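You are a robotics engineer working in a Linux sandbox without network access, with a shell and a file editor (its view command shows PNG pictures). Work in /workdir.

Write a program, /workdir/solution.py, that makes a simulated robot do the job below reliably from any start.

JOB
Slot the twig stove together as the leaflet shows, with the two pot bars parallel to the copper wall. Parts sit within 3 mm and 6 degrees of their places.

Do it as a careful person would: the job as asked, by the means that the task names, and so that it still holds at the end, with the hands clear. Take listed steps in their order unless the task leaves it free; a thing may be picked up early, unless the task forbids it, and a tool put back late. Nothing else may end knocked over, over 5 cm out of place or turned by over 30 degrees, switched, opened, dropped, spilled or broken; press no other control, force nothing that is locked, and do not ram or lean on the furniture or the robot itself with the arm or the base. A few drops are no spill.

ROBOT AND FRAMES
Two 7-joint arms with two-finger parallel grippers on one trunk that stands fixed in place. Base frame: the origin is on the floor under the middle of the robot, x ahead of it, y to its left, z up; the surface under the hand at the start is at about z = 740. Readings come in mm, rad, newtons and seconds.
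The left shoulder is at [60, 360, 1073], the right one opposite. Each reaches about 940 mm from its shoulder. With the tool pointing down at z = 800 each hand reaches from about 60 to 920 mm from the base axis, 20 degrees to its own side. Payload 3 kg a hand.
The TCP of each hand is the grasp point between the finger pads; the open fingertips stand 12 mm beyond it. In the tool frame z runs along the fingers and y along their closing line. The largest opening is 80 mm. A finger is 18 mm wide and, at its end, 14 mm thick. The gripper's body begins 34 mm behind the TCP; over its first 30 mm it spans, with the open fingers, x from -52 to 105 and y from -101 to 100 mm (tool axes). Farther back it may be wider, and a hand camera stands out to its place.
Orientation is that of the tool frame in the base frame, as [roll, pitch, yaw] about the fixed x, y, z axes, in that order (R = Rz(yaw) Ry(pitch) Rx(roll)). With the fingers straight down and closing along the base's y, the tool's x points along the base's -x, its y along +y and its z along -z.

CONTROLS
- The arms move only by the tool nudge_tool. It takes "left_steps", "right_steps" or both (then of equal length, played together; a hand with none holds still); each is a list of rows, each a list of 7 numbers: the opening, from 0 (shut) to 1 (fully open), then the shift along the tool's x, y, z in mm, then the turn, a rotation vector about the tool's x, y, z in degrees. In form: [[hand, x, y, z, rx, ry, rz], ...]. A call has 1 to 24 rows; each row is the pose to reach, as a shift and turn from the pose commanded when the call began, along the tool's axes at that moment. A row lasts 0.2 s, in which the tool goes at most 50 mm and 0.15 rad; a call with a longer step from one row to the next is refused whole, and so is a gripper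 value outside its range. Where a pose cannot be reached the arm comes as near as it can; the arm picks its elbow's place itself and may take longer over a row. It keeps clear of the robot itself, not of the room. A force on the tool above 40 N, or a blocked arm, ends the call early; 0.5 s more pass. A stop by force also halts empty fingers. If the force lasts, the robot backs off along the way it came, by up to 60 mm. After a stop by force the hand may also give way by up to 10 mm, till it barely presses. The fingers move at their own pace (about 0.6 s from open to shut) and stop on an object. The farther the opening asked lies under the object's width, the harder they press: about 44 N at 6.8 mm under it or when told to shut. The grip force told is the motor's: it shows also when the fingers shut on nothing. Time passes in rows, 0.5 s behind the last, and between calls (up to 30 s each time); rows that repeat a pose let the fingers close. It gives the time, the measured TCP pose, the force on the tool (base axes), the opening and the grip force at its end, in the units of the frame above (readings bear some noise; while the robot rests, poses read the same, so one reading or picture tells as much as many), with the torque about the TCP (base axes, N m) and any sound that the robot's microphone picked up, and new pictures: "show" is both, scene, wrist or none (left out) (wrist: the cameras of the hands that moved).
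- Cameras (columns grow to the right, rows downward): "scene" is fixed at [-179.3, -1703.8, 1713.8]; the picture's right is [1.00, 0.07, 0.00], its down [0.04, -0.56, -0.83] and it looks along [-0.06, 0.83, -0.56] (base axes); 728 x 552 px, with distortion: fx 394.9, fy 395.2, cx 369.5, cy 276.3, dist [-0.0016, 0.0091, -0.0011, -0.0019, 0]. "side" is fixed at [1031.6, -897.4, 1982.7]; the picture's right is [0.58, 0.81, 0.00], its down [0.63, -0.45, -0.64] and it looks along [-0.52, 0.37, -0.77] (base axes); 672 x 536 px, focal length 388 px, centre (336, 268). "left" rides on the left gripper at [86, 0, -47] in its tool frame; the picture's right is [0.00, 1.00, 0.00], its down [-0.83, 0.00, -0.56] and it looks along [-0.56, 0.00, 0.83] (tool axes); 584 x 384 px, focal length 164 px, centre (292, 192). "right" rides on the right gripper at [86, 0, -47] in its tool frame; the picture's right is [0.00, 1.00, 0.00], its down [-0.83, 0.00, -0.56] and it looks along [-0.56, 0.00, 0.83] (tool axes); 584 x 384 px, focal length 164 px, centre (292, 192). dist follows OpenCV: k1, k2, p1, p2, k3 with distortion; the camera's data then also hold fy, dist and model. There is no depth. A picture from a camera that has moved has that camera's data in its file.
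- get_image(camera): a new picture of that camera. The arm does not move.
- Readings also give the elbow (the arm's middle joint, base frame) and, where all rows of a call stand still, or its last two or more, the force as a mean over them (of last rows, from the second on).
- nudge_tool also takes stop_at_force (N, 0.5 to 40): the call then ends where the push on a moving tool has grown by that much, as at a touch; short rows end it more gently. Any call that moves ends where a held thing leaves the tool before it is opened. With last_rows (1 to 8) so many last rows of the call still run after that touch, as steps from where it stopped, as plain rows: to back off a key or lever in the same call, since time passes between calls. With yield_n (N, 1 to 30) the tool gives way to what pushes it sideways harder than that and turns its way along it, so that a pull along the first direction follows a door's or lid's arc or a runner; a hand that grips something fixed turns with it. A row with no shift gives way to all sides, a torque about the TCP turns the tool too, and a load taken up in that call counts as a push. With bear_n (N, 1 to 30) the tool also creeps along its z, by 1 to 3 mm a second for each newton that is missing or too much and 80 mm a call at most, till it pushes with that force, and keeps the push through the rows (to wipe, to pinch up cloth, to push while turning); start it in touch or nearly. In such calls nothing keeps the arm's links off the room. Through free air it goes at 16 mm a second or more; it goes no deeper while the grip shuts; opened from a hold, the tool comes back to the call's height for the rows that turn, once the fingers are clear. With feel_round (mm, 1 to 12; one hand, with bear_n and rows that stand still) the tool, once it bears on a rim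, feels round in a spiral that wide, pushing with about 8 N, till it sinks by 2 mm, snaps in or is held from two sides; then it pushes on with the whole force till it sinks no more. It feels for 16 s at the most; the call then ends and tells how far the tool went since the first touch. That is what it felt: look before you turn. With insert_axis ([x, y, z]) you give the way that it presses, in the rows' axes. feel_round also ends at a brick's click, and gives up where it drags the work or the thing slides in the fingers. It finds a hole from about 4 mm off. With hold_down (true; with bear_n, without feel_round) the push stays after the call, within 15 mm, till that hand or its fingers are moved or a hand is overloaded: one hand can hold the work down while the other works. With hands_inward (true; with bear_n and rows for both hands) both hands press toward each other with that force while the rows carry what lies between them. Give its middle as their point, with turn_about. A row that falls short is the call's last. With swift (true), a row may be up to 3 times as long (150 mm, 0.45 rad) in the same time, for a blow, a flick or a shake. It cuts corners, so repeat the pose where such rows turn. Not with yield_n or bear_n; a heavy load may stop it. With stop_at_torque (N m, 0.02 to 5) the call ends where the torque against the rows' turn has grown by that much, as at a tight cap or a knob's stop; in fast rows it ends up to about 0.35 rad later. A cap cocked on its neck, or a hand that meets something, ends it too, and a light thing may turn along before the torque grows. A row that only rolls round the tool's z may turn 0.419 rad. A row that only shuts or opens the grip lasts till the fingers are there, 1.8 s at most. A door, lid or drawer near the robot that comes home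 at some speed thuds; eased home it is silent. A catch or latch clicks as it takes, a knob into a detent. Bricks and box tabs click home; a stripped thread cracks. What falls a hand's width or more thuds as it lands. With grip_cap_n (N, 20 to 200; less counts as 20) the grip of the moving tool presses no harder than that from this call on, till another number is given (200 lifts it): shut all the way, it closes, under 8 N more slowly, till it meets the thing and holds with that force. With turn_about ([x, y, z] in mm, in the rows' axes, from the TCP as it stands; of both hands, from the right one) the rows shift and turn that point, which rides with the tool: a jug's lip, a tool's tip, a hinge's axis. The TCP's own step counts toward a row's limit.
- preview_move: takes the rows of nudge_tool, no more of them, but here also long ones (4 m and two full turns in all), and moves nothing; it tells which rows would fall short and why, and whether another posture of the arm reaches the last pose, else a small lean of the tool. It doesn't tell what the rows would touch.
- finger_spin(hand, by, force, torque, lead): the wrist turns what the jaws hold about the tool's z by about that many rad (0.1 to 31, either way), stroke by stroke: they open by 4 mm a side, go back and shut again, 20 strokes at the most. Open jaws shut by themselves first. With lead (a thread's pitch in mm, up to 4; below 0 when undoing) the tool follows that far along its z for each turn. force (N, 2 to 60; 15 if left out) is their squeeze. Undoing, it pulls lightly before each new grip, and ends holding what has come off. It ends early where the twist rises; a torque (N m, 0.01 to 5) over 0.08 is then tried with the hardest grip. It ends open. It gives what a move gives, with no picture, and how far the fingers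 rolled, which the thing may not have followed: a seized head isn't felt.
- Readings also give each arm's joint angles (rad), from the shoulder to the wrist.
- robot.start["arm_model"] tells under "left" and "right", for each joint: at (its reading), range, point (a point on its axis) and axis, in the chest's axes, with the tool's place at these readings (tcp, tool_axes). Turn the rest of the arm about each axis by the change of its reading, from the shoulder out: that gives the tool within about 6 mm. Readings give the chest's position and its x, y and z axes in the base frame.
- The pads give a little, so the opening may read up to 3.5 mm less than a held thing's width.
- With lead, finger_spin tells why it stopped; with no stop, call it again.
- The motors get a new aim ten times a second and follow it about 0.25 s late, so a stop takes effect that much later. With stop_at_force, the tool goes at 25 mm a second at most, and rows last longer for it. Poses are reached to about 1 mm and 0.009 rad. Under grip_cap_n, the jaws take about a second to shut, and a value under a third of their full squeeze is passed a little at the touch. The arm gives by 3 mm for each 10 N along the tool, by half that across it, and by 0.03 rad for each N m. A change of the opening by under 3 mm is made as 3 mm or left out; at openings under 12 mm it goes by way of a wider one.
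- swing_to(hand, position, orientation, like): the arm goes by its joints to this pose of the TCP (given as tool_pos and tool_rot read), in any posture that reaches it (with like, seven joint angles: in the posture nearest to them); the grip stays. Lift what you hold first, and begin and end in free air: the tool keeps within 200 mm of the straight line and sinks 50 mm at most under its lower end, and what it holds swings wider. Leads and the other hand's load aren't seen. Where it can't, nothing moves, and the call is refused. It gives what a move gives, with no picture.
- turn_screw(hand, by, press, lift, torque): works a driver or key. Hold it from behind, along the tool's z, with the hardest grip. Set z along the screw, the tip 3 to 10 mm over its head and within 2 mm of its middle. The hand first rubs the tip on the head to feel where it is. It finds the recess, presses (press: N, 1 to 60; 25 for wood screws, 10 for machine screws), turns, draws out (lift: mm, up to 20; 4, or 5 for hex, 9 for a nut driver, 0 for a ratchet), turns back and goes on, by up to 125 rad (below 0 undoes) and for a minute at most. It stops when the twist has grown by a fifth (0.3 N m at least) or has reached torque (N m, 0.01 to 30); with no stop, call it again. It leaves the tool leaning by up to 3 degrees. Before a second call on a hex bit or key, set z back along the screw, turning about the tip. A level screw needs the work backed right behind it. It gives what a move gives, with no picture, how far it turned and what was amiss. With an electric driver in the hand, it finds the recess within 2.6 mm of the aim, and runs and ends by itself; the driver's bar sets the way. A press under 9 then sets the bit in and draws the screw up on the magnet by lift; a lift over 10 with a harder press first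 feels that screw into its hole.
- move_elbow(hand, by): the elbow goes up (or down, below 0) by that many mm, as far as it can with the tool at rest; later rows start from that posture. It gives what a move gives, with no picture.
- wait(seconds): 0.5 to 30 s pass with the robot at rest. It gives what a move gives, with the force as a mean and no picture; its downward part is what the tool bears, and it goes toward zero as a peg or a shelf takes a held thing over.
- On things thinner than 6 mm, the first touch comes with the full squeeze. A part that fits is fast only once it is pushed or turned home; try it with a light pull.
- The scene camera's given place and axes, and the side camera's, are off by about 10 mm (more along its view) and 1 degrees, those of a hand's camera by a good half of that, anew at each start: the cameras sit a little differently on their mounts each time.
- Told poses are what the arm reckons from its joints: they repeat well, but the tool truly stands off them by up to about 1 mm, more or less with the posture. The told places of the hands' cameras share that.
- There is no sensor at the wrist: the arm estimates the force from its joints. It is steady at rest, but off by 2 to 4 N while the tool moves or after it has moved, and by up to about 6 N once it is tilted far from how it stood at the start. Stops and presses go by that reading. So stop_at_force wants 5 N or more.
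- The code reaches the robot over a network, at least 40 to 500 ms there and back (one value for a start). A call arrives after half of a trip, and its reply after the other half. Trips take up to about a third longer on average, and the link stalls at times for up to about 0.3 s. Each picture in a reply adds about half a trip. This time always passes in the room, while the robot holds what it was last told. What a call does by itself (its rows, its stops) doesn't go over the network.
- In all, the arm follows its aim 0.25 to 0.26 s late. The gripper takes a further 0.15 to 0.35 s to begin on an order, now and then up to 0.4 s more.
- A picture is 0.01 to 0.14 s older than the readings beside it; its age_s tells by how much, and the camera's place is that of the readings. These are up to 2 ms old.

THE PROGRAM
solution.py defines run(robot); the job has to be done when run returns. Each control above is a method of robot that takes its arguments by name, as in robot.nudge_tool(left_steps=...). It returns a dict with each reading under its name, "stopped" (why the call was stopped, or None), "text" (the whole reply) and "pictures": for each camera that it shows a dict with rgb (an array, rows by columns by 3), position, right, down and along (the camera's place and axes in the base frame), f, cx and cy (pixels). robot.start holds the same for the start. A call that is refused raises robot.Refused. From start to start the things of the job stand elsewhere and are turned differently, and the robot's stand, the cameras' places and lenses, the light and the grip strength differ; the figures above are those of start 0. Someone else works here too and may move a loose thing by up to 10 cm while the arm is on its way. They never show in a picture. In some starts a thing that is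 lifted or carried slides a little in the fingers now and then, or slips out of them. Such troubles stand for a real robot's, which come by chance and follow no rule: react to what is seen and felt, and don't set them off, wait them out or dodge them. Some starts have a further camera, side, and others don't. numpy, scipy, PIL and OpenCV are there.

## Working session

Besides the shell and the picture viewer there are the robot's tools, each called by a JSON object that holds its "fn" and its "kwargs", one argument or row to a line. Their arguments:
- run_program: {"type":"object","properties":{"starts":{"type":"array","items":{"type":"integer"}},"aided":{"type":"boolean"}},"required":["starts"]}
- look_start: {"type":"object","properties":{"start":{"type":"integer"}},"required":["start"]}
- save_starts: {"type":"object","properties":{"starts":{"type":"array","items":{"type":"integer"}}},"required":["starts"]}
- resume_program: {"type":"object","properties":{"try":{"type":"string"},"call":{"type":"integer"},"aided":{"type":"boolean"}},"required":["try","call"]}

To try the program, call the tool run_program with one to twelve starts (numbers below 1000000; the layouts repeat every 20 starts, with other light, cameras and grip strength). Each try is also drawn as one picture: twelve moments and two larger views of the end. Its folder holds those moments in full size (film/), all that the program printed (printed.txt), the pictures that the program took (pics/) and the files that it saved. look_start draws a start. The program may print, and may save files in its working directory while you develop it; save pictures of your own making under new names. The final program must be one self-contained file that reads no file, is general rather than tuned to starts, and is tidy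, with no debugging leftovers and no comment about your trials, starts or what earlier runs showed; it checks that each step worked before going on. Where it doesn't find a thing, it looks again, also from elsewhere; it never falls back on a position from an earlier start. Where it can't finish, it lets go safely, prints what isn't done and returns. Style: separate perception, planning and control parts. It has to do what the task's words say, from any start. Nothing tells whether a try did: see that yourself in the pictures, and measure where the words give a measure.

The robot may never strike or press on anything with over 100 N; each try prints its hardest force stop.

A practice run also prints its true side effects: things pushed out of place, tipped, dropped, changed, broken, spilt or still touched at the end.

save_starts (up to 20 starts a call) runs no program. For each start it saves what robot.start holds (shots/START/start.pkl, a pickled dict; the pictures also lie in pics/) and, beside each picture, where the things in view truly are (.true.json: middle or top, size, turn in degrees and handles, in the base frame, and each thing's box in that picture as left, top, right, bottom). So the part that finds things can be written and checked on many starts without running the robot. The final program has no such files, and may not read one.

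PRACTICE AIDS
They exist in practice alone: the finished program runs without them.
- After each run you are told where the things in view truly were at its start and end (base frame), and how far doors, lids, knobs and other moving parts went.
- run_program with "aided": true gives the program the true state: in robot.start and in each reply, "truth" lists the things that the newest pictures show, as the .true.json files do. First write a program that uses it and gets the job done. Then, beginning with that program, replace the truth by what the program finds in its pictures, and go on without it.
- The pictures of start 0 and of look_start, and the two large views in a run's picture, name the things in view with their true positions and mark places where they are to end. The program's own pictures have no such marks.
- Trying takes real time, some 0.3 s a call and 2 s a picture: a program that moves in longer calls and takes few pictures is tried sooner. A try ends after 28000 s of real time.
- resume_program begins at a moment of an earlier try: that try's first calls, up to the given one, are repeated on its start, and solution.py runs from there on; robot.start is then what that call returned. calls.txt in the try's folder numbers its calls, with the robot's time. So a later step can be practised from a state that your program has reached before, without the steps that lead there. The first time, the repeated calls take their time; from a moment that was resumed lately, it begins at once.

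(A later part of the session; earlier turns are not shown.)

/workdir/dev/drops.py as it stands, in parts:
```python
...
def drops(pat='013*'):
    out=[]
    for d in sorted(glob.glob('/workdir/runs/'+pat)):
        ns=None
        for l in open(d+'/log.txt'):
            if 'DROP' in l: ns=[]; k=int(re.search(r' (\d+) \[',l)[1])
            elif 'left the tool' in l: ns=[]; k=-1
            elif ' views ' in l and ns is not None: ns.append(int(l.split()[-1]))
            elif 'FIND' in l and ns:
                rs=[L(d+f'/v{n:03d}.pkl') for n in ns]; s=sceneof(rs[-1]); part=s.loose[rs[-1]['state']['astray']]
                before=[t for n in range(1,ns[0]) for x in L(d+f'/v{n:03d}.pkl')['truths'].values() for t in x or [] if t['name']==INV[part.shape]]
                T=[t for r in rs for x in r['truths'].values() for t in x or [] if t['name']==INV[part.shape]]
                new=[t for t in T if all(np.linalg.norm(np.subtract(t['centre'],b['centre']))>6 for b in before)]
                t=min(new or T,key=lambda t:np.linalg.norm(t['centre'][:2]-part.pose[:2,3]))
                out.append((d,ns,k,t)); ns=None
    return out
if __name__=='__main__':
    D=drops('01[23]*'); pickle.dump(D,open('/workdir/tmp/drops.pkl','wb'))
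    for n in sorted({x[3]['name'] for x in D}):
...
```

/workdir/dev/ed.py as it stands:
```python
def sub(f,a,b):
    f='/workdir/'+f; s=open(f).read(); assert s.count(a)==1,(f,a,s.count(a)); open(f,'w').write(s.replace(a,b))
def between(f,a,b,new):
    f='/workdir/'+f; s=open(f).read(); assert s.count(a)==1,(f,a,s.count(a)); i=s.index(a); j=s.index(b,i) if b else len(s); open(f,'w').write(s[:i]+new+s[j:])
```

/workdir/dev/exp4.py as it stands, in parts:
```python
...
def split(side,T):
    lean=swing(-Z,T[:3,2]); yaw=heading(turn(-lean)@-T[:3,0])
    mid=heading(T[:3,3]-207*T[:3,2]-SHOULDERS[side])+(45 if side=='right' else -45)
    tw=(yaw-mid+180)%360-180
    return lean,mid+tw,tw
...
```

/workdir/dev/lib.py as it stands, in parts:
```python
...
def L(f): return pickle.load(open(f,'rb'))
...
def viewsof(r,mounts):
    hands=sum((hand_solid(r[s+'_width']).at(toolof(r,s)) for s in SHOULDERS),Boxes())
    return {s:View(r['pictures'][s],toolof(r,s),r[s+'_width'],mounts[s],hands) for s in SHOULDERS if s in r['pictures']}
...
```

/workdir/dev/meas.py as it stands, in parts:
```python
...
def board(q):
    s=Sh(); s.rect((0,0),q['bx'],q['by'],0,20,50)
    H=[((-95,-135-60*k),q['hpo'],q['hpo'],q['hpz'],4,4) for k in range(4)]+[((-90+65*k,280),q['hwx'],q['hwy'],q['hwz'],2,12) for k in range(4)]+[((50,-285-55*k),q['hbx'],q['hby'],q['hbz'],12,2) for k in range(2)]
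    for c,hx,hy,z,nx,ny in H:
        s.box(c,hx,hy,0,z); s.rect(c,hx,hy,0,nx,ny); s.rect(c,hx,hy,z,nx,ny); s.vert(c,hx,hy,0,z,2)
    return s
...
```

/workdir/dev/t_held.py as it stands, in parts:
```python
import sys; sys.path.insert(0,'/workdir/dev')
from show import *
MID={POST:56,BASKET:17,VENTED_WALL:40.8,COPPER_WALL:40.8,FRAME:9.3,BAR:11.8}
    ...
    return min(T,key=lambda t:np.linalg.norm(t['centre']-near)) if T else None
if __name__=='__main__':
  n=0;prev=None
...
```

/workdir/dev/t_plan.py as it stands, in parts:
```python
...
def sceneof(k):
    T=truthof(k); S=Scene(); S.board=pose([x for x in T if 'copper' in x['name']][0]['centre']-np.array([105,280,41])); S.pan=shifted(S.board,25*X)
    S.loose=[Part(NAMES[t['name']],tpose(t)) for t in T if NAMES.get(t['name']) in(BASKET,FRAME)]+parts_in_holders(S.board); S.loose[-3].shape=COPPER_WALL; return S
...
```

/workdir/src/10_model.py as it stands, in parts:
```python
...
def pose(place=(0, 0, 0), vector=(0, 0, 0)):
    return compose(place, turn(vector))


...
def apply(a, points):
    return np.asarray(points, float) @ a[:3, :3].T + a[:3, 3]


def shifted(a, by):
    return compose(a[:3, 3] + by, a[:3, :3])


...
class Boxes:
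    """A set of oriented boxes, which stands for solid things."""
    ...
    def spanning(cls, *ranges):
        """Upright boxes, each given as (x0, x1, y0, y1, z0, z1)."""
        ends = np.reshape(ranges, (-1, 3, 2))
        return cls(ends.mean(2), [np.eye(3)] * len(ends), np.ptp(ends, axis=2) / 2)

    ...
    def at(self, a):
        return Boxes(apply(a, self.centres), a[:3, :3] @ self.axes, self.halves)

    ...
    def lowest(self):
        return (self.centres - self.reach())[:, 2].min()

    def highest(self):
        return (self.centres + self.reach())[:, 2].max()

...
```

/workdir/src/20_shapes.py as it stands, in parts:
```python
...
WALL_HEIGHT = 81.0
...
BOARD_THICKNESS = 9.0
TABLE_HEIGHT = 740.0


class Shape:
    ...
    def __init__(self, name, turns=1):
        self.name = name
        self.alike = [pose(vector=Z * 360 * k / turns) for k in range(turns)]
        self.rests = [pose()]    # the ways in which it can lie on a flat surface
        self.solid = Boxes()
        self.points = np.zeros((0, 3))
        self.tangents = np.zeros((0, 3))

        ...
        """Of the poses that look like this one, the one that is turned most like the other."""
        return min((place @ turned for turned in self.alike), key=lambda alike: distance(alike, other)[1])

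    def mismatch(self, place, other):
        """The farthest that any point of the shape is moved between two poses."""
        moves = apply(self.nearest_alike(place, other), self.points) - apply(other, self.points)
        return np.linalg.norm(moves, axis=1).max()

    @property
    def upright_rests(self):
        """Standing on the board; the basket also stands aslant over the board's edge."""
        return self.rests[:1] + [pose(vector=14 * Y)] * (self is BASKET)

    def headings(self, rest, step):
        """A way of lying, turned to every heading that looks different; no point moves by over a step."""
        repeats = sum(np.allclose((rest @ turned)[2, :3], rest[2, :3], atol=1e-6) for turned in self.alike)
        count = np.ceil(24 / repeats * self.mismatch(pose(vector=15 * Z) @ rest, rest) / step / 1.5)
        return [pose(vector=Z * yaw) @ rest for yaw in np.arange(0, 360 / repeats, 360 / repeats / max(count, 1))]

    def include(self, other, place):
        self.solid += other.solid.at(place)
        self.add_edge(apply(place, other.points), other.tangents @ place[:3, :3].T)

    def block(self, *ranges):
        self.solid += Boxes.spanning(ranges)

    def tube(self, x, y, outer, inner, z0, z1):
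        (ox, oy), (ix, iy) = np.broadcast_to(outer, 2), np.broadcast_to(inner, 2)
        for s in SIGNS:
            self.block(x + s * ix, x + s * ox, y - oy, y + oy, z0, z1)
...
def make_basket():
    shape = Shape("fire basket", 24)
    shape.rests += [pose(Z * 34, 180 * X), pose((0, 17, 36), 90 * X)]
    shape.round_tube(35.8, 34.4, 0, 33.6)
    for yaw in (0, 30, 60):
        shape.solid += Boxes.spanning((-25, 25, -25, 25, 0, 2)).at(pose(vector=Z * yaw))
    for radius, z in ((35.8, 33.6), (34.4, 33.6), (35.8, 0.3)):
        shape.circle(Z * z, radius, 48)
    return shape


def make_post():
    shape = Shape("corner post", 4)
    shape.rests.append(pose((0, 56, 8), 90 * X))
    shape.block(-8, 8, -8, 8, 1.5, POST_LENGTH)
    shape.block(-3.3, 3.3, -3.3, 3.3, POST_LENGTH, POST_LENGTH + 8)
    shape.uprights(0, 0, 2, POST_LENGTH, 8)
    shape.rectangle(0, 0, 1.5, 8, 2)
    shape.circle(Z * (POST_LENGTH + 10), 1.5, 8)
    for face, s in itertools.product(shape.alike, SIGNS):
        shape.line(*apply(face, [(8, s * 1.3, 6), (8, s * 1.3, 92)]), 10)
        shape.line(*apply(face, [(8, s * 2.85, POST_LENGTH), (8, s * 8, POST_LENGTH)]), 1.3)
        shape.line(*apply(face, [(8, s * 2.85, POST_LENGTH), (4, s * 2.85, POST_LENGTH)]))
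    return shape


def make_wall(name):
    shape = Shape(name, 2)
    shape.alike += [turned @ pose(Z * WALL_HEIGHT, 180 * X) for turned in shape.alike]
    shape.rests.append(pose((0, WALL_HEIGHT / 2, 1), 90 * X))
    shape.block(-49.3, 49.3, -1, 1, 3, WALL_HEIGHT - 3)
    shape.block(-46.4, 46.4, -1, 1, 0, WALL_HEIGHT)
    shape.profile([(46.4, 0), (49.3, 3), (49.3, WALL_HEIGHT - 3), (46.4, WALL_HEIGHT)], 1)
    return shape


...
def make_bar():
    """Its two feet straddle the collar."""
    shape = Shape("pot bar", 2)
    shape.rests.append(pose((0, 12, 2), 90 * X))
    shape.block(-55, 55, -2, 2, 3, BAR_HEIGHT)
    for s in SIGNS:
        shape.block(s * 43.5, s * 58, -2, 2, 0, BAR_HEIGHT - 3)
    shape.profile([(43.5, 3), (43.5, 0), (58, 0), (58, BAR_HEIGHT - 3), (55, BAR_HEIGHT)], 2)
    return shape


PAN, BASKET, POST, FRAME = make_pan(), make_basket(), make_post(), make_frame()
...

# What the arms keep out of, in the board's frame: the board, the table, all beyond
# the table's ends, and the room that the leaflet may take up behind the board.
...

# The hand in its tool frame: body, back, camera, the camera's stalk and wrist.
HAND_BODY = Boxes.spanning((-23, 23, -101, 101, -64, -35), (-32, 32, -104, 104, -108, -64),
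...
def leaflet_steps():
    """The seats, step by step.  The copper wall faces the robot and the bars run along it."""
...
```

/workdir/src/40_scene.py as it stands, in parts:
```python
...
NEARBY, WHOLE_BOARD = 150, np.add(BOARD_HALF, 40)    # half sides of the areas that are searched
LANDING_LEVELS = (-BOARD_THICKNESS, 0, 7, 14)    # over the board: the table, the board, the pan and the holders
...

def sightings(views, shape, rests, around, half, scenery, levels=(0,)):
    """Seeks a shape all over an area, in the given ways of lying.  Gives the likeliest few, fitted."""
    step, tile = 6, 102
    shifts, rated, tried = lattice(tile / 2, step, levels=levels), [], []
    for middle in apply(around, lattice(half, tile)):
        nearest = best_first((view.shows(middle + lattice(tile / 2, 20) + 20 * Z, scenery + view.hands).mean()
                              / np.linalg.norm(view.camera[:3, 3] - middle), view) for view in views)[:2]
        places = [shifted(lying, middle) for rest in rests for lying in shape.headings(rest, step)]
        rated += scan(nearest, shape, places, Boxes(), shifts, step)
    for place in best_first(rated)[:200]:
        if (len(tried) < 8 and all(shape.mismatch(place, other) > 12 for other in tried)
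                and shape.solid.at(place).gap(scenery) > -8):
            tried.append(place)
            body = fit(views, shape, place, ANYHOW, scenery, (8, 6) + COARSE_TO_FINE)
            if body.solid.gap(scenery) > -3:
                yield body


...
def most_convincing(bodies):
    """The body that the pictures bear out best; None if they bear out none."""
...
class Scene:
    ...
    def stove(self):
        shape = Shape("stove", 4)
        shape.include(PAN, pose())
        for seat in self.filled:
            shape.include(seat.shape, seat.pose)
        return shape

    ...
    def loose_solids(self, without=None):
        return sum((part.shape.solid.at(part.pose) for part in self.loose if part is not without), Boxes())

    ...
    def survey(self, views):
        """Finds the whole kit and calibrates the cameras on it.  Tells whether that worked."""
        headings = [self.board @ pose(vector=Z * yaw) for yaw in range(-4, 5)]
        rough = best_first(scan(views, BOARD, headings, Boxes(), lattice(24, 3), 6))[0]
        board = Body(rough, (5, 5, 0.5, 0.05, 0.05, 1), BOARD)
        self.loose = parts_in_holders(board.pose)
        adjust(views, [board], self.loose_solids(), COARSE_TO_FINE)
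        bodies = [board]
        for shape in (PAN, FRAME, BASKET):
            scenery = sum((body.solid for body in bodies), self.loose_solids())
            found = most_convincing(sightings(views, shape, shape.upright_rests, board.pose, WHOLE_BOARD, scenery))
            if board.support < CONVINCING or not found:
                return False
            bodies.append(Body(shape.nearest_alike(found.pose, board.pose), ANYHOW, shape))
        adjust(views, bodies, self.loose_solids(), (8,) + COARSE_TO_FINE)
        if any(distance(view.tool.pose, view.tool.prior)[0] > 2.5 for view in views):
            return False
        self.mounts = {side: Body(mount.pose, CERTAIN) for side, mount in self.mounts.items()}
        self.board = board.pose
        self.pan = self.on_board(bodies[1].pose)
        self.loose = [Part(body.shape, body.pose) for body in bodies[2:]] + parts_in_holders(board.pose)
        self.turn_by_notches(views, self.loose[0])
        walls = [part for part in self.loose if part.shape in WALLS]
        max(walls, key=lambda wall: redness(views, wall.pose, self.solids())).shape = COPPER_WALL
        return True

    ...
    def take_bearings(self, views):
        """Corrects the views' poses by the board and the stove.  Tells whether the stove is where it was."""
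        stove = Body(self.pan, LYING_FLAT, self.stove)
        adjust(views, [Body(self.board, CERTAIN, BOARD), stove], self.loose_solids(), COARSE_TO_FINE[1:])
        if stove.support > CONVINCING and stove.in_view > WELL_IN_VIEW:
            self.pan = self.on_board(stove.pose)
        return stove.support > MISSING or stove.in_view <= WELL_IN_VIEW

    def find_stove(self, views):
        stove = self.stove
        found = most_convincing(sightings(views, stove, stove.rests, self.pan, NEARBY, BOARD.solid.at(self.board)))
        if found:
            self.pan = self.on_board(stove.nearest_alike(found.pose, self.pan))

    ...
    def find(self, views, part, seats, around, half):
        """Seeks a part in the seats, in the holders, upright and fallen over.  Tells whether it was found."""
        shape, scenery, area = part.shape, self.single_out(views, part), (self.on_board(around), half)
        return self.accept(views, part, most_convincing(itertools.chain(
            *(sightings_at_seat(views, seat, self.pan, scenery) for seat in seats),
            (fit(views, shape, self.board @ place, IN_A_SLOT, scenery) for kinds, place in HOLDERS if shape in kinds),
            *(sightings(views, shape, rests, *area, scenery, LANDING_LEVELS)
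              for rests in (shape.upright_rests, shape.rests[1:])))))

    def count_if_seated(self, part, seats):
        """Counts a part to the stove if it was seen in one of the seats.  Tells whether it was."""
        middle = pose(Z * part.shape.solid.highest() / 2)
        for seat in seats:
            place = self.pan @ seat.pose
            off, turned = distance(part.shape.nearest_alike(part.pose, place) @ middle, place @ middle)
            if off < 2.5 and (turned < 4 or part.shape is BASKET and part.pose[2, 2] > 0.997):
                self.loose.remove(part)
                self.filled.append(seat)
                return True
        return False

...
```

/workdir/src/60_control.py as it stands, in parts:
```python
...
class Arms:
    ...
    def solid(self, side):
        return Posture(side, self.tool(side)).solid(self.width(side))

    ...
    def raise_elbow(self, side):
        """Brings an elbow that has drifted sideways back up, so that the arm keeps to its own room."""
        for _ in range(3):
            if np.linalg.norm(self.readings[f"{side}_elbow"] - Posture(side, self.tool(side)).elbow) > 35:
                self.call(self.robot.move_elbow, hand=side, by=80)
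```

```bash
cd /workdir; cat > tmp/e.py <<'EOF'
import sys; sys.path.insert(0,'/workdir/dev')
from ed import *
sub('src/60_control.py',".elbow) > 35:",".elbow) > 45:")
f='src/20_shapes.py'
between(f,"# What the arms keep out of","# The hand in its tool",'''# What the arms keep out of, in the board's frame: the board, the table, the bench to its right,
# the wall to its left, and the room that the leaflet may take up behind the board.
SURROUNDINGS = (Boxes.spanning((-150, 150, -380, 380, -40, 0), (-215, 400, -570, 570, -60, -BOARD_THICKNESS),
                               (-400, 600, -900, -560, -700, 150), (-1200, 600, 555, 900, -700, 900))
                + Boxes.spanning((0, 200, -360, 360, 0, 310)).at(pose((165, 0, -BOARD_THICKNESS), 25 * Y)))

''')
between(f,"    @property\n    def upright_rests","    def headings",'''    @property
    def middle(self):
        return Z * self.solid.highest() / 2

    def lying(self, rests, tilts=(0,)):
        """Its poses on a surface: each way of resting, tilted to each side, unless it looks like another."""
        poses = []
        for rest, tilt, axis in itertools.product(rests, tilts, (X, Y, -X, -Y)):
            turned = pose(vector=tilt * axis) @ pose(vector=rest) @ pose(-self.middle)
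            if all((turned @ alike)[2, :3] @ other[2, :3] < 0.999 for other in poses for alike in self.alike):
                poses.append(shifted(turned, -Z * self.solid.at(turned).lowest()))
        return poses

''')
sub(f,"        self.rests = [pose()]    # the ways in which it can lie on a flat surface\n","        self.rests = [UPRIGHT]    # the ways in which it can lie on a flat surface\n")
sub(f,"TABLE_HEIGHT = 740.0\n","TABLE_HEIGHT = 740.0\nUPRIGHT, ON_ITS_SIDE, UPSIDE_DOWN = 0 * X, 90 * X, 180 * X\n")
sub(f,"shape.rests += [pose(Z * 34, 180 * X), pose((0, 17, 36), 90 * X)]","shape.rests += [ON_ITS_SIDE, UPSIDE_DOWN]")
sub(f,"shape.rests.append(pose((0, 56, 8), 90 * X))","shape.rests.append(ON_ITS_SIDE)")
sub(f,"shape.rests.append(pose((0, WALL_HEIGHT / 2, 1), 90 * X))","shape.rests.append(ON_ITS_SIDE)")
sub(f,"shape.rests.append(pose((0, 12, 2), 90 * X))","shape.rests.append(ON_ITS_SIDE)")
f='src/40_scene.py'
sub(f,'''        for shape in (PAN, FRAME, BASKET):
            scenery = sum((body.solid for body in bodies), self.loose_solids())
            found = most_convincing(sightings(views, shape, shape.upright_rests, board.pose, WHOLE_BOARD, scenery))''','''        for shape, tilts in ((PAN, [0]), (FRAME, [0]), (BASKET, [0, 14])):
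            scenery, ways = sum((body.solid for body in bodies), self.loose_solids()), shape.lying([UPRIGHT], tilts)
            found = most_convincing(sightings(views, shape, ways, board.pose, WHOLE_BOARD, scenery))''')
sub(f,"sightings(views, stove, stove.rests, self.pan","sightings(views, stove, [pose()], self.pan")
sub(f,'''            *(sightings(views, shape, rests, *area, scenery, LANDING_LEVELS)
              for rests in (shape.upright_rests, shape.rests[1:])))))''','''            *(sightings(views, shape, shape.lying([rest]), *area, scenery, LANDING_LEVELS) for rest in shape.rests),
            *(sightings(views, shape, shape.lying(shape.rests, [tilt]), *area, scenery) for tilt in (18, 45)))))''')
sub(f,"upright and fallen over.  Tells","lying flat and aslant.  Tells")
sub(f,"def sightings(views, shape, rests, around","def sightings(views, shape, ways, around")
sub(f,"for rest in rests for lying in shape.headings(rest, step)]","for way in ways for lying in shape.headings(way, step)]")
sub(f,"middle = pose(Z * part.shape.solid.highest() / 2)","middle = pose(part.shape.middle)")
EOF
python tmp/e.py; cat > dev/t_find.py <<'EOF'
import sys; sys.path.insert(0,'/workdir/dev')
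import lib
from t_held import *
from multiprocessing import Pool
def one(a):
    d,ns,k,t=a; rs=[L(d+f'/v{n:03d}.pkl') for n in ns]; s=sceneof(rs[-1]); part=s.loose[rs[-1]['state']['astray']]
    V=[v for r in rs for v in viewsof(r,s.mounts).values()]
    for v in V: s.take_bearings([v])
    seen=[]; mc=lib.most_convincing
    lib.most_convincing=lambda bs: mc(seen.append(b) or b for b in bs)
    seats=[x for st in leaflet_steps() for x in st if x.shape is part.shape][:1]
    t0=time.process_time(); ok=s.find(V,part,seats,part.pose,NEARBY); t0=time.process_time()-t0; lib.most_convincing=mc
    err=lambda p: np.linalg.norm(apply(p,[0,0,MID[part.shape]])-t['centre'])
    good=max([(b.support,b.in_view) for b in seen if err(b.pose)<4],default=(0,0)); bad=max([(b.support,b.in_view,err(b.pose)) for b in seen if err(b.pose)>=4],default=(0,0,0))
    tilt=np.degrees(np.arccos(part.pose[2,2]))
    flag=not ok or err(part.pose)>3 or t['tilt']>5 or good[0]-bad[0]<.15
    return flag and f"{d[14:]}:{ns[0]} {part.shape.name} tilt {t['tilt']}/{tilt:.0f} {ok} err {err(part.pose):.1f} good {np.array(good)} bad {np.array(bad)} t {t0:.0f}"
if __name__=='__main__':
    for l in Pool(2).imap(one,[x for x in L('/workdir/tmp/drops.pkl') if len(sys.argv)<2 or sys.argv[1] in x[3]['name']]):
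        if l: print(' '.join(l.split()))
EOF
OMP_NUM_THREADS=1 python dev/t_find.py
```

```text
012_start21:33 copper wall tilt 90/85 True err 2.6 good [ 0.78 250.17] bad [ 0.6 196.22 230.12] t 5
012_start38:35 top frame tilt 13/13 True err 1.3 good [ 0.89 266.49] bad [ 0.43 95.23 312.17] t 9
013_start12:11 corner post tilt 90/90 True err 1.1 good [ 0.83 113.37] bad [ 0.73 107.95 9.78] t 5
013_start12:15 corner post tilt 0/107 True err 55.8 good [ 0.67 107.79] bad [ 0.67 123.93 55.78] t 16
013_start12:23 corner post tilt 0/0 True err 0.7 good [ 0.67 119.98] bad [ 0.58 122.56 5.35] t 15
013_start12:27 vented wall tilt 90/90 True err 1.2 good [ 0.88 183.53] bad [ 0.52 266.99 149.58] t 4
013_start12:35 vented wall tilt 86/4 True err 79.7 good [0 0] bad [ 0.8 57.77 79.73] t 0
013_start12:39 copper wall tilt 89/90 True err 76.2 good [0 0] bad [ 0.79 270.59 76.23] t 5
013_start12:43 top frame tilt 16/16 True err 0.5 good [ 0.85 257.83] bad [ 0.23 236.2 157.88] t 4
013_start12:47 pot bar tilt 0/1 True err 9.1 good [ 0.71 139.1 ] bad [ 0.76 160.39 9.07] t 3
013_start12:51 pot bar tilt 0/1 True err 1.0 good [ 0.75 173.86] bad [ 0.73 60.97 56.12] t 3
013_start14:12 corner post tilt 75/97 True err 46.1 good [0 0] bad [ 0.62 103.68 46.12] t 17
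013_start14:16 corner post tilt 90/89 True err 3.3 good [ 0.72 115.45] bad [ 0.72 112.83 4.11] t 17
013_start14:28 vented wall tilt 46/88 True err 97.9 good [0 0] bad [ 0.51 114.66 97.9 ] t 15
013_start14:36 copper wall tilt 110/0 True err 233.7 good [0 0] bad [ 0.76 32. 233.66] t 0
013_start14:40 top frame tilt 9/9 True err 0.8 good [ 0.92 363.66] bad [ 0.32 171.35 205.76] t 4
013_start14:44 pot bar tilt 97/4 True err 33.5 good [0 0] bad [ 0.8 105.53 33.47] t 3
013_start6:11 corner post tilt 0/1 True err 1.1 good [ 0.51 116.23] bad [ 0.46 122.07 7.94] t 17
013_start6:15 corner post tilt 90/91 True err 1.0 good [ 0.79 119.8 ] bad [ 0.34 150.85 61.65] t 5
013_start6:35 vented wall tilt 85/85 True err 0.5 good [ 0.92 186. ] bad [ 0.59 67.86 98.49] t 4
013_start6:39 copper wall tilt 1/1 True err 129.6 good [0 0] bad [ 0.86 70.44 129.61] t 0
013_start6:43 top frame tilt 20/47 True err 116.9 good [0 0] bad [ 0.64 181.91 116.87] t 15
013_start6:47 pot bar tilt 0/3 True err 20.1 good [0 0] bad [ 0.82 125.07 20.15] t 3
013_start6:51 pot bar tilt 90/7 True err 85.9 good [0 0] bad [ 0.83 82.36 85.89] t 2
013_start9:11 corner post tilt 0/0 True err 0.2 good [ 0.68 117.03] bad [ 0.55 191.61 116.35] t 17
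013_start9:15 corner post tilt 0/0 True err 0.3 good [ 0.71 113.31] bad [ 0.56 99.15 90.8 ] t 18
013_start9:23 corner post tilt 0/2 True err 6.8 good [ 0.47 107.42] bad [ 0.73 109.82 6.79] t 18
013_start9:35 copper wall tilt 3/3 True err 130.4 good [0 0] bad [ 0.85 47.92 130.43] t 0
013_start9:39 top frame tilt 21/21 True err 0.2 good [ 0.89 323.17] bad [ 0.18 290.06 145.79] t 9
013_start9:43 pot bar tilt 0/64 True err 161.1 good [ 0.69 134.19] bad [ 0.78 142.47 161.1 ] t 7
013_start9:47 pot bar tilt 0/2 True err 3.3 good [ 0.79 132.7 ] bad [ 0.24 61.92 329.36] t 0
```

```bash
cd /workdir && ls && wc -l src/* && cat dev/build.sh && cat src/10_model.py src/20_shapes.py
```

```text
dev
pics
runs
shots
solution.py
src
start0
tmp
  171 src/10_model.py
  307 src/20_shapes.py
  247 src/30_vision.py
  258 src/40_scene.py
  286 src/50_plan.py
   87 src/60_control.py
  291 src/70_job.py
 1647 total
#!/bin/bash
cd /workdir; if [ "$1" = final ]; then cat src/[1-8]*.py > solution.py; else cat src/[1-8]*.py dev/tail.py $1 > solution.py; fi; python -c "import solution" && wc -l solution.py; rm -rf __pycache__
"""Slots the twig stove together with the two arms.

The steps are the leaflet's: fire basket, four posts, three vented walls, the
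copper wall, the top frame and the two pot bars.  The file has five parts:
the model (shapes of the kit and of the hands), perception (fits these shapes
to the hand cameras' pictures), planning (grasps and clear paths), control
(arm moves) and the job itself.  Lengths are in mm and angles in degrees.
"""
import itertools
from contextlib import suppress
from dataclasses import dataclass
from typing import NamedTuple

import cv2
import numpy as np
from scipy.spatial import cKDTree
from scipy.spatial.transform import Rotation


# =============================================================================
# Model: geometry helpers
# =============================================================================

X, Y, Z = np.eye(3)
SIGNS = (-1, 1)
CORNERS = tuple(itertools.product(SIGNS, SIGNS))


def turn(vector):
    """Rotation matrix of a rotation vector."""
    return cv2.Rodrigues(np.radians(np.asarray(vector, float)))[0]


def turn_vector(matrix):
    return Rotation.from_matrix(matrix).as_rotvec(degrees=True)


def compose(place, rotation):
    result = np.eye(4)
    result[:3, :3], result[:3, 3] = rotation, place
    return result


def pose(place=(0, 0, 0), vector=(0, 0, 0)):
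    return compose(place, turn(vector))


def inverse(a):
    return compose(-a[:3, 3] @ a[:3, :3], a[:3, :3].T)


def apply(a, points):
    return np.asarray(points, float) @ a[:3, :3].T + a[:3, 3]


def shifted(a, by):
    return compose(a[:3, 3] + by, a[:3, :3])


def leaning(a, by):
    """The pose, turned where it stands by a rotation vector in the base frame."""
    return compose(a[:3, 3], turn(by) @ a[:3, :3])


def as_pose(six):
    return pose(six[:3], six[3:])


def as_six(a):
    return np.r_[a[:3, 3], turn_vector(a[:3, :3])]


def distance(a, b):
    """How far two poses are apart: (mm, degrees)."""
    cosine = (np.sum(a[:3, :3] * b[:3, :3]) - 1) / 2
    return np.linalg.norm(a[:3, 3] - b[:3, 3]), np.degrees(np.arccos(np.clip(cosine, -1, 1)))


def unit(vector):
    return vector / max(np.linalg.norm(vector), 1e-9)


def square_to(vector, axis):
    """The direction of what is left of a vector without its part along the axis."""
    return unit(vector - axis * (vector @ axis))


def wrap(angle):
    return (angle + 180) % 360 - 180


def heading(vector):
    return np.degrees(np.arctan2(vector[1], vector[0]))


def swing(a, b):
    """Rotation vector of the least turn that takes direction a to direction b."""
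    axis = np.cross(a, b)
    return unit(axis) * np.degrees(np.arctan2(np.linalg.norm(axis), a @ b))


class Boxes:
    """A set of oriented boxes, which stands for solid things."""

    def __init__(self, centres=(), axes=(), halves=()):
        self.centres = np.reshape(centres, (-1, 3)).astype(float)
        self.axes = np.reshape(axes, (-1, 3, 3)).astype(float)
        self.halves = np.reshape(halves, (-1, 3)).astype(float)

    @classmethod
    def spanning(cls, *ranges):
        """Upright boxes, each given as (x0, x1, y0, y1, z0, z1)."""
        ends = np.reshape(ranges, (-1, 3, 2))
        return cls(ends.mean(2), [np.eye(3)] * len(ends), np.ptp(ends, axis=2) / 2)

    @classmethod
    def beam(cls, a, b, half):
        """A square beam from one point to another, with one pair of faces upright."""
        side = unit(np.cross(Z, b - a))
        return cls((a + b) / 2, np.c_[unit(b - a), side, np.cross(unit(b - a), side)],
                   (np.linalg.norm(b - a) / 2, half, half))

    def __add__(self, other):
        return Boxes(np.r_[self.centres, other.centres], np.r_[self.axes, other.axes],
                     np.r_[self.halves, other.halves])

    def at(self, a):
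        return Boxes(apply(a, self.centres), a[:3, :3] @ self.axes, self.halves)

    def grown(self, by):
        return Boxes(self.centres, self.axes, self.halves + by)

    def reach(self):
        """Half the extent of each box along the base axes."""
        return np.einsum("nij,nj->ni", abs(self.axes), self.halves)

    def lowest(self):
        return (self.centres - self.reach())[:, 2].min()

    def highest(self):
        return (self.centres + self.reach())[:, 2].max()

    def gap(self, other, enough=50.0):
        """Least distance to the other set (a lower bound; below 0 if they overlap)."""
        apart = abs(self.centres[:, None] - other.centres) - self.reach()[:, None] - other.reach()
        i, j = np.nonzero(apart.max(2) < enough)
        if not len(i):
            return enough
        a, b = self.axes[i].transpose(0, 2, 1), other.axes[j].transpose(0, 2, 1)
        crossed = np.cross(a[:, :, None], b[:, None]).reshape(-1, 9, 3)
        size = np.linalg.norm(crossed, axis=2, keepdims=True)
        ways = np.concatenate([a, b, np.where(size > 1e-3, crossed / (size + 1e-12), a[:, :1])], 1)
        gaps = (abs(ways @ (self.centres[i] - other.centres[j])[..., None])
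                - abs(ways @ self.axes[i]) @ self.halves[i][..., None]
                - abs(ways @ other.axes[j]) @ other.halves[j][..., None])
        return min(enough, gaps.max(1).min())

    def hide(self, eye, points, grow=-0.15):
        """Which of the points cannot be seen from the eye."""
        rays, offsets, halves = points - eye, self.centres - eye, self.halves + grow
        along = rays @ offsets.T / np.linalg.norm(rays, axis=1)[:, None]
        i, j = np.nonzero((offsets ** 2).sum(1) - along ** 2 < (halves ** 2).sum(1))
        ways = np.einsum("ni,nij->nj", rays[i], self.axes[j]) + 1e-9
        middles = np.einsum("ni,nij->nj", offsets, self.axes)[j]
        a, b = (middles - halves[j]) / ways, (middles + halves[j]) / ways
        enter, leave = np.minimum(a, b).max(1), np.maximum(a, b).min(1)
        hidden = np.zeros(len(points), bool)
        hidden[i[(0 < enter) & (enter < np.minimum(leave, 1))]] = True
        return hidden


# =============================================================================
# Model: the kit and the hands
# =============================================================================

PITCH = 54.0          # from the stove's middle to a post, along each side
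PLATE_TOP = 12.0      # heights on the stove, from under the pan's feet
SOCKET_TOP = 32.0
POST_LENGTH = 102.0   # without its pin
WALL_HEIGHT = 81.0
BAR_HEIGHT = 23.4
COLLAR_TOP = 18.5     # heights on the frame
NOTCH_FLOOR = 6.5
BAR_REST = 3.5
NOTCH_OFFSET = 22.0
BOARD_HALF = (149.3, 379.5)
BOARD_THICKNESS = 9.0
TABLE_HEIGHT = 740.0
UPRIGHT, ON_ITS_SIDE, UPSIDE_DOWN = 0 * X, 90 * X, 180 * X


class Shape:
    """A kind of part: its solid, points along its edges, and the turns that leave it alike.

    Its origin is in the middle of its underside, as it stands in the stove.
    """

    def __init__(self, name, turns=1):
        self.name = name
        self.alike = [pose(vector=Z * 360 * k / turns) for k in range(turns)]
        self.rests = [UPRIGHT]    # the ways in which it can lie on a flat surface
        self.solid = Boxes()
        self.points = np.zeros((0, 3))
        self.tangents = np.zeros((0, 3))

    def nearest_alike(self, place, other):
        """Of the poses that look like this one, the one that is turned most like the other."""
        return min((place @ turned for turned in self.alike), key=lambda alike: distance(alike, other)[1])

    def mismatch(self, place, other):
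        """The farthest that any point of the shape is moved between two poses."""
        moves = apply(self.nearest_alike(place, other), self.points) - apply(other, self.points)
        return np.linalg.norm(moves, axis=1).max()

    @property
    def middle(self):
        return Z * self.solid.highest() / 2

    def lying(self, rests, tilts=(0,)):
        """Its poses on a surface: each way of resting, tilted to each side, unless it looks like another."""
        poses = []
        for rest, tilt, axis in itertools.product(rests, tilts, (X, Y, -X, -Y)):
            turned = pose(vector=tilt * axis) @ pose(vector=rest) @ pose(-self.middle)
            if all((turned @ alike)[2, :3] @ other[2, :3] < 0.999 for other in poses for alike in self.alike):
                poses.append(shifted(turned, -Z * self.solid.at(turned).lowest()))
        return poses

    def headings(self, rest, step):
        """A way of lying, turned to every heading that looks different; no point moves by over a step."""
        repeats = sum(np.allclose((rest @ turned)[2, :3], rest[2, :3], atol=1e-6) for turned in self.alike)
        count = np.ceil(24 / repeats * self.mismatch(pose(vector=15 * Z) @ rest, rest) / step / 1.5)
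        return [pose(vector=Z * yaw) @ rest for yaw in np.arange(0, 360 / repeats, 360 / repeats / max(count, 1))]

    def include(self, other, place):
        self.solid += other.solid.at(place)
        self.add_edge(apply(place, other.points), other.tangents @ place[:3, :3].T)

    def block(self, *ranges):
        self.solid += Boxes.spanning(ranges)

    def tube(self, x, y, outer, inner, z0, z1):
        (ox, oy), (ix, iy) = np.broadcast_to(outer, 2), np.broadcast_to(inner, 2)
        for s in SIGNS:
            self.block(x + s * ix, x + s * ox, y - oy, y + oy, z0, z1)
            self.block(x - ox, x + ox, y + s * iy, y + s * oy, z0, z1)

    def round_tube(self, outer, inner, z0, z1, staves=16):
        half = outer * np.pi / staves
        for k in range(staves):
            stave = Boxes.spanning((inner - 0.3, outer - 0.6, -half, half, z0, z1))
            self.solid += stave.at(pose(vector=Z * 360 * k / staves))

    def add_edge(self, points, tangents):
        self.points = np.r_[self.points, points]
        self.tangents = np.r_[self.tangents, np.broadcast_to(tangents, points.shape)]

    def line(self, a, b, spacing=4.0):
        way = np.subtract(b, a)
        count = max(1, round(np.linalg.norm(way) / spacing))
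        self.add_edge(a + np.outer((np.arange(count) + 0.75) / (count + 0.5), way), unit(way))

    def rectangle(self, x, y, z, half, spacing=4.0):
        hx, hy = np.broadcast_to(half, 2)
        for s in SIGNS:
            self.line((x - hx, y + s * hy, z), (x + hx, y + s * hy, z), spacing)
            self.line((x + s * hx, y - hy, z), (x + s * hx, y + hy, z), spacing)

    def uprights(self, x, y, z0, z1, half):
        hx, hy = np.broadcast_to(half, 2)
        for i, j in CORNERS:
            self.line((x + i * hx, y + j * hy, z0), (x + i * hx, y + j * hy, z1))

    def profile(self, corners, half_thickness):
        """The edges of an upright plate, from the (x, z) corners of its right half."""
        corners = corners + [(-x, z) for x, z in reversed(corners)]
        for (x0, z0), (x1, z1) in zip(corners, np.roll(corners, 1, axis=0)):
            self.line((x0, -half_thickness / 2, z0), (x0, half_thickness / 2, z0), 0.5)
            for y in (-half_thickness, half_thickness):
                self.line((x0, y, z0), (x1, y, z1))

    def circle(self, centre, radius, count, u=X, v=Y):
        angles = np.arange(count) * 2 * np.pi / count
        cos, sin = np.cos(angles)[:, None], np.sin(angles)[:, None]
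        self.add_edge(centre + radius * (cos * u + sin * v), cos * v - sin * u)


def make_pan():
    shape = Shape("ash pan", 4)
    shape.block(-72, 72, -72, 72, PLATE_TOP - 2, PLATE_TOP)
    shape.block(-60, 60, -60, 60, 0, PLATE_TOP)
    for z in (PLATE_TOP - 1.8, PLATE_TOP - 0.6):
        shape.rectangle(0, 0, z, 72.1)
    for x, y in np.multiply(CORNERS, PITCH):
        shape.tube(x, y, 11.2, 9.7, PLATE_TOP - 1, SOCKET_TOP)
        shape.uprights(x, y, PLATE_TOP, SOCKET_TOP, 11.2)
        for z, half in ((SOCKET_TOP - 0.3, 11.2), (SOCKET_TOP, 9.7), (PLATE_TOP, 11.2)):
            shape.rectangle(x, y, z, half, 5)
    shape.round_tube(39, 37, PLATE_TOP - 1, 16)
    for radius, z in itertools.product((38.8, 37.2), (PLATE_TOP, 16)):
        shape.circle(Z * z, radius, 32)
    return shape


def make_basket():
    shape = Shape("fire basket", 24)
    shape.rests += [ON_ITS_SIDE, UPSIDE_DOWN]
    shape.round_tube(35.8, 34.4, 0, 33.6)
    for yaw in (0, 30, 60):
        shape.solid += Boxes.spanning((-25, 25, -25, 25, 0, 2)).at(pose(vector=Z * yaw))
    for radius, z in ((35.8, 33.6), (34.4, 33.6), (35.8, 0.3)):
        shape.circle(Z * z, radius, 48)
    return shape


def make_post():
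    shape = Shape("corner post", 4)
    shape.rests.append(ON_ITS_SIDE)
    shape.block(-8, 8, -8, 8, 1.5, POST_LENGTH)
    shape.block(-3.3, 3.3, -3.3, 3.3, POST_LENGTH, POST_LENGTH + 8)
    shape.uprights(0, 0, 2, POST_LENGTH, 8)
    shape.rectangle(0, 0, 1.5, 8, 2)
    shape.circle(Z * (POST_LENGTH + 10), 1.5, 8)
    for face, s in itertools.product(shape.alike, SIGNS):
        shape.line(*apply(face, [(8, s * 1.3, 6), (8, s * 1.3, 92)]), 10)
        shape.line(*apply(face, [(8, s * 2.85, POST_LENGTH), (8, s * 8, POST_LENGTH)]), 1.3)
        shape.line(*apply(face, [(8, s * 2.85, POST_LENGTH), (4, s * 2.85, POST_LENGTH)]))
    return shape


def make_wall(name):
    shape = Shape(name, 2)
    shape.alike += [turned @ pose(Z * WALL_HEIGHT, 180 * X) for turned in shape.alike]
    shape.rests.append(ON_ITS_SIDE)
    shape.block(-49.3, 49.3, -1, 1, 3, WALL_HEIGHT - 3)
    shape.block(-46.4, 46.4, -1, 1, 0, WALL_HEIGHT)
    shape.profile([(46.4, 0), (49.3, 3), (49.3, WALL_HEIGHT - 3), (46.4, WALL_HEIGHT)], 1)
    return shape


def make_vented_wall():
    shape = make_wall("vented wall")
    for x, y, z in itertools.product(range(-30, 31, 15), SIGNS, (14, WALL_HEIGHT - 14)):
        shape.circle(np.array([x, y, z]), 3.3, 6, X, Z)
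    return shape


def make_copper_wall():
    shape = make_wall("copper wall")
    middle = WALL_HEIGHT / 2
    for y, s in CORNERS:
        shape.line((-18, y, middle + 21 * s), (18, y, middle + 21 * s))
        shape.line((27 * s, y, middle - 13), (27 * s, y, middle + 13))
    return shape


def make_frame():
    """The pot bars lie along its x, in the notches of the collar."""
    shape = Shape("top frame", 2)
    shape.tube(0, 0, 63.85, 40, 0.4, 2.4)
    shape.tube(0, 0, 42.5, 40, 0, NOTCH_FLOOR)
    for z, half, spacing in ((2.4, 63.85, 5), (0.4, 63.85, 5), (0.4, 40, 5), (3.1, 42.5, 8)):
        shape.rectangle(0, 0, z, half, spacing)
    near, far = NOTCH_OFFSET - 2.6, NOTCH_OFFSET + 2.6
    for s in SIGNS:
        shape.block(-42.5, 42.5, s * 40, s * 42.5, 0, COLLAR_TOP)
        for y0, y1 in ((-42.5, -far), (-near, near), (far, 42.5)):
            shape.block(s * 40, s * 42.5, y0, y1, 0, COLLAR_TOP)
            for half in (40, 42.5):
                shape.line((s * half, y0 + 2, COLLAR_TOP), (s * half, y1 - 2, COLLAR_TOP), 5)
        for half in (40, 42.5):
            shape.line((-half, s * half, COLLAR_TOP), (half, s * half, COLLAR_TOP), 5)
    for i, j in CORNERS:
        shape.circle(np.array([i * PITCH, j * PITCH, 1.2]), 4.2, 10)
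    return shape


def make_bar():
    """Its two feet straddle the collar."""
    shape = Shape("pot bar", 2)
    shape.rests.append(ON_ITS_SIDE)
    shape.block(-55, 55, -2, 2, 3, BAR_HEIGHT)
    for s in SIGNS:
        shape.block(s * 43.5, s * 58, -2, 2, 0, BAR_HEIGHT - 3)
    shape.profile([(43.5, 3), (43.5, 0), (58, 0), (58, BAR_HEIGHT - 3), (55, BAR_HEIGHT)], 2)
    return shape


PAN, BASKET, POST, FRAME = make_pan(), make_basket(), make_post(), make_frame()
VENTED_WALL, COPPER_WALL, BAR = make_vented_wall(), make_copper_wall(), make_bar()
WALLS = (VENTED_WALL, COPPER_WALL)

# The board's holders: the kinds of part that each takes, and that part's pose on the board.
HOLDERS = ([((POST,), pose((-95, -135 - 60 * k, 0))) for k in range(4)]
           + [(WALLS, pose((-90 + 65 * k, 280, 0), -90 * Z)) for k in range(4)]
           + [((BAR,), pose((50, -285 - 55 * k, 0))) for k in range(2)])


def make_board():
    """Its origin is on its top; its x points away from the robot."""
    shape = Shape("board")
    shape.rectangle(0, 0, 0, BOARD_HALF, 12)
    for kinds, place in HOLDERS:
        x, y = place[:2, 3]
        half, height = {POST: ((15, 15), 14), BAR: ((65.5, 8.3), 8)}.get(kinds[0], ((7.4, 57), 14))
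        shape.tube(x, y, half, np.subtract(half, 5), 0, height)
        for z in (0, height):
            shape.rectangle(x, y, z, half, 8)
    return shape


BOARD = make_board()

# What the arms keep out of, in the board's frame: the board, the table, the bench to its right,
# the wall to its left, and the room that the leaflet may take up behind the board.
SURROUNDINGS = (Boxes.spanning((-150, 150, -380, 380, -40, 0), (-215, 400, -570, 570, -60, -BOARD_THICKNESS),
                               (-400, 600, -900, -560, -700, 150), (-1200, 600, 555, 900, -700, 900))
                + Boxes.spanning((0, 200, -360, 360, 0, 310)).at(pose((165, 0, -BOARD_THICKNESS), 25 * Y)))

# The hand in its tool frame: body, back, camera, the camera's stalk and wrist.
HAND_BODY = Boxes.spanning((-23, 23, -101, 101, -64, -35), (-32, 32, -104, 104, -108, -64),
                           (-52, -23, -17, 17, -82, -35))
HAND_CAMERA = Boxes.spanning((72, 108, -15, 15, -74, -34), (50, 72, -9, 9, -80, -58), (23, 50, -9, 9, -92, -68))
WRIST = Boxes.spanning((-46, 46, -46, 46, -265, -108))
CAMERA_MOUNT = compose((86, 0, -47), turn(-34.25 * Y) @ turn(90 * Z))
FULL_OPENING = 80.0
SIDES = ("left", "right")
OTHER = {"left": "right", "right": "left"}
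OUTWARD = {"left": 1, "right": -1}
SHOULDERS = {side: np.array([60.0, 360.0 * OUTWARD[side], 1073.0]) for side in SIDES}


def fingers(opening):
    y = opening / 2
    return Boxes.spanning(*[(-9, 9, s * y, s * (y + 14), -10, 11) for s in SIGNS],
                          *[(-11, 11, s * (y + 4), s * (y + 26), -36, -10) for s in SIGNS])


def finger_pads(opening):
    """The edges of the dark pads that the hand's own camera sees."""
    shape = Shape("finger pads")
    for s in SIGNS:
        face, back = s * opening / 2, s * (opening / 2 + 9.15)
        shape.line((9, back, -2.5), (9, back, 8.5), 1.5)
        shape.line((7, back, -4.5), (-7, back, -4.5), 2)
        shape.line((9, face + s, 9.7), (9, back - s, 9.7), 1.2)
        shape.line((-9, face, -4.95), (-9, back - 2 * s, -4.95), 1.2)
    return shape


def hand_solid(opening):
    return HAND_BODY + HAND_CAMERA + WRIST + (Boxes() if opening is None else fingers(opening))


@dataclass(eq=False)
class Seat:
    """A part's place on the stove."""
    shape: Shape
    pose: np.ndarray    # in the pan's frame, whose x points away from the robot
    depth: float        # how far over its place the part first meets the stove
    guided: float       # and from how far over it the stove guides it home


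def leaflet_steps():
    """The seats, step by step.  The copper wall faces the robot and the bars run along it."""
    across = -90 * Z
    top = PLATE_TOP + POST_LENGTH
    groove = top - SOCKET_TOP
    return [
        [Seat(BASKET, pose(Z * PLATE_TOP), 4, 2.2)],
        [Seat(POST, pose((-i * PITCH, j * PITCH, PLATE_TOP)), SOCKET_TOP - PLATE_TOP, 13) for i, j in CORNERS],
        [Seat(VENTED_WALL, pose((PITCH, 0, SOCKET_TOP), across), groove, 18)]
        + [Seat(VENTED_WALL, pose((0, s * PITCH, SOCKET_TOP)), groove, 18) for s in SIGNS],
        [Seat(COPPER_WALL, pose((-PITCH, 0, SOCKET_TOP), across), groove, 18)],
        [Seat(FRAME, pose(Z * top, across), 10, 3)],
        [Seat(BAR, pose((-s * NOTCH_OFFSET, 0, top + BAR_REST), across), COLLAR_TOP - BAR_REST, 5) for s in SIGNS],
    ]
```

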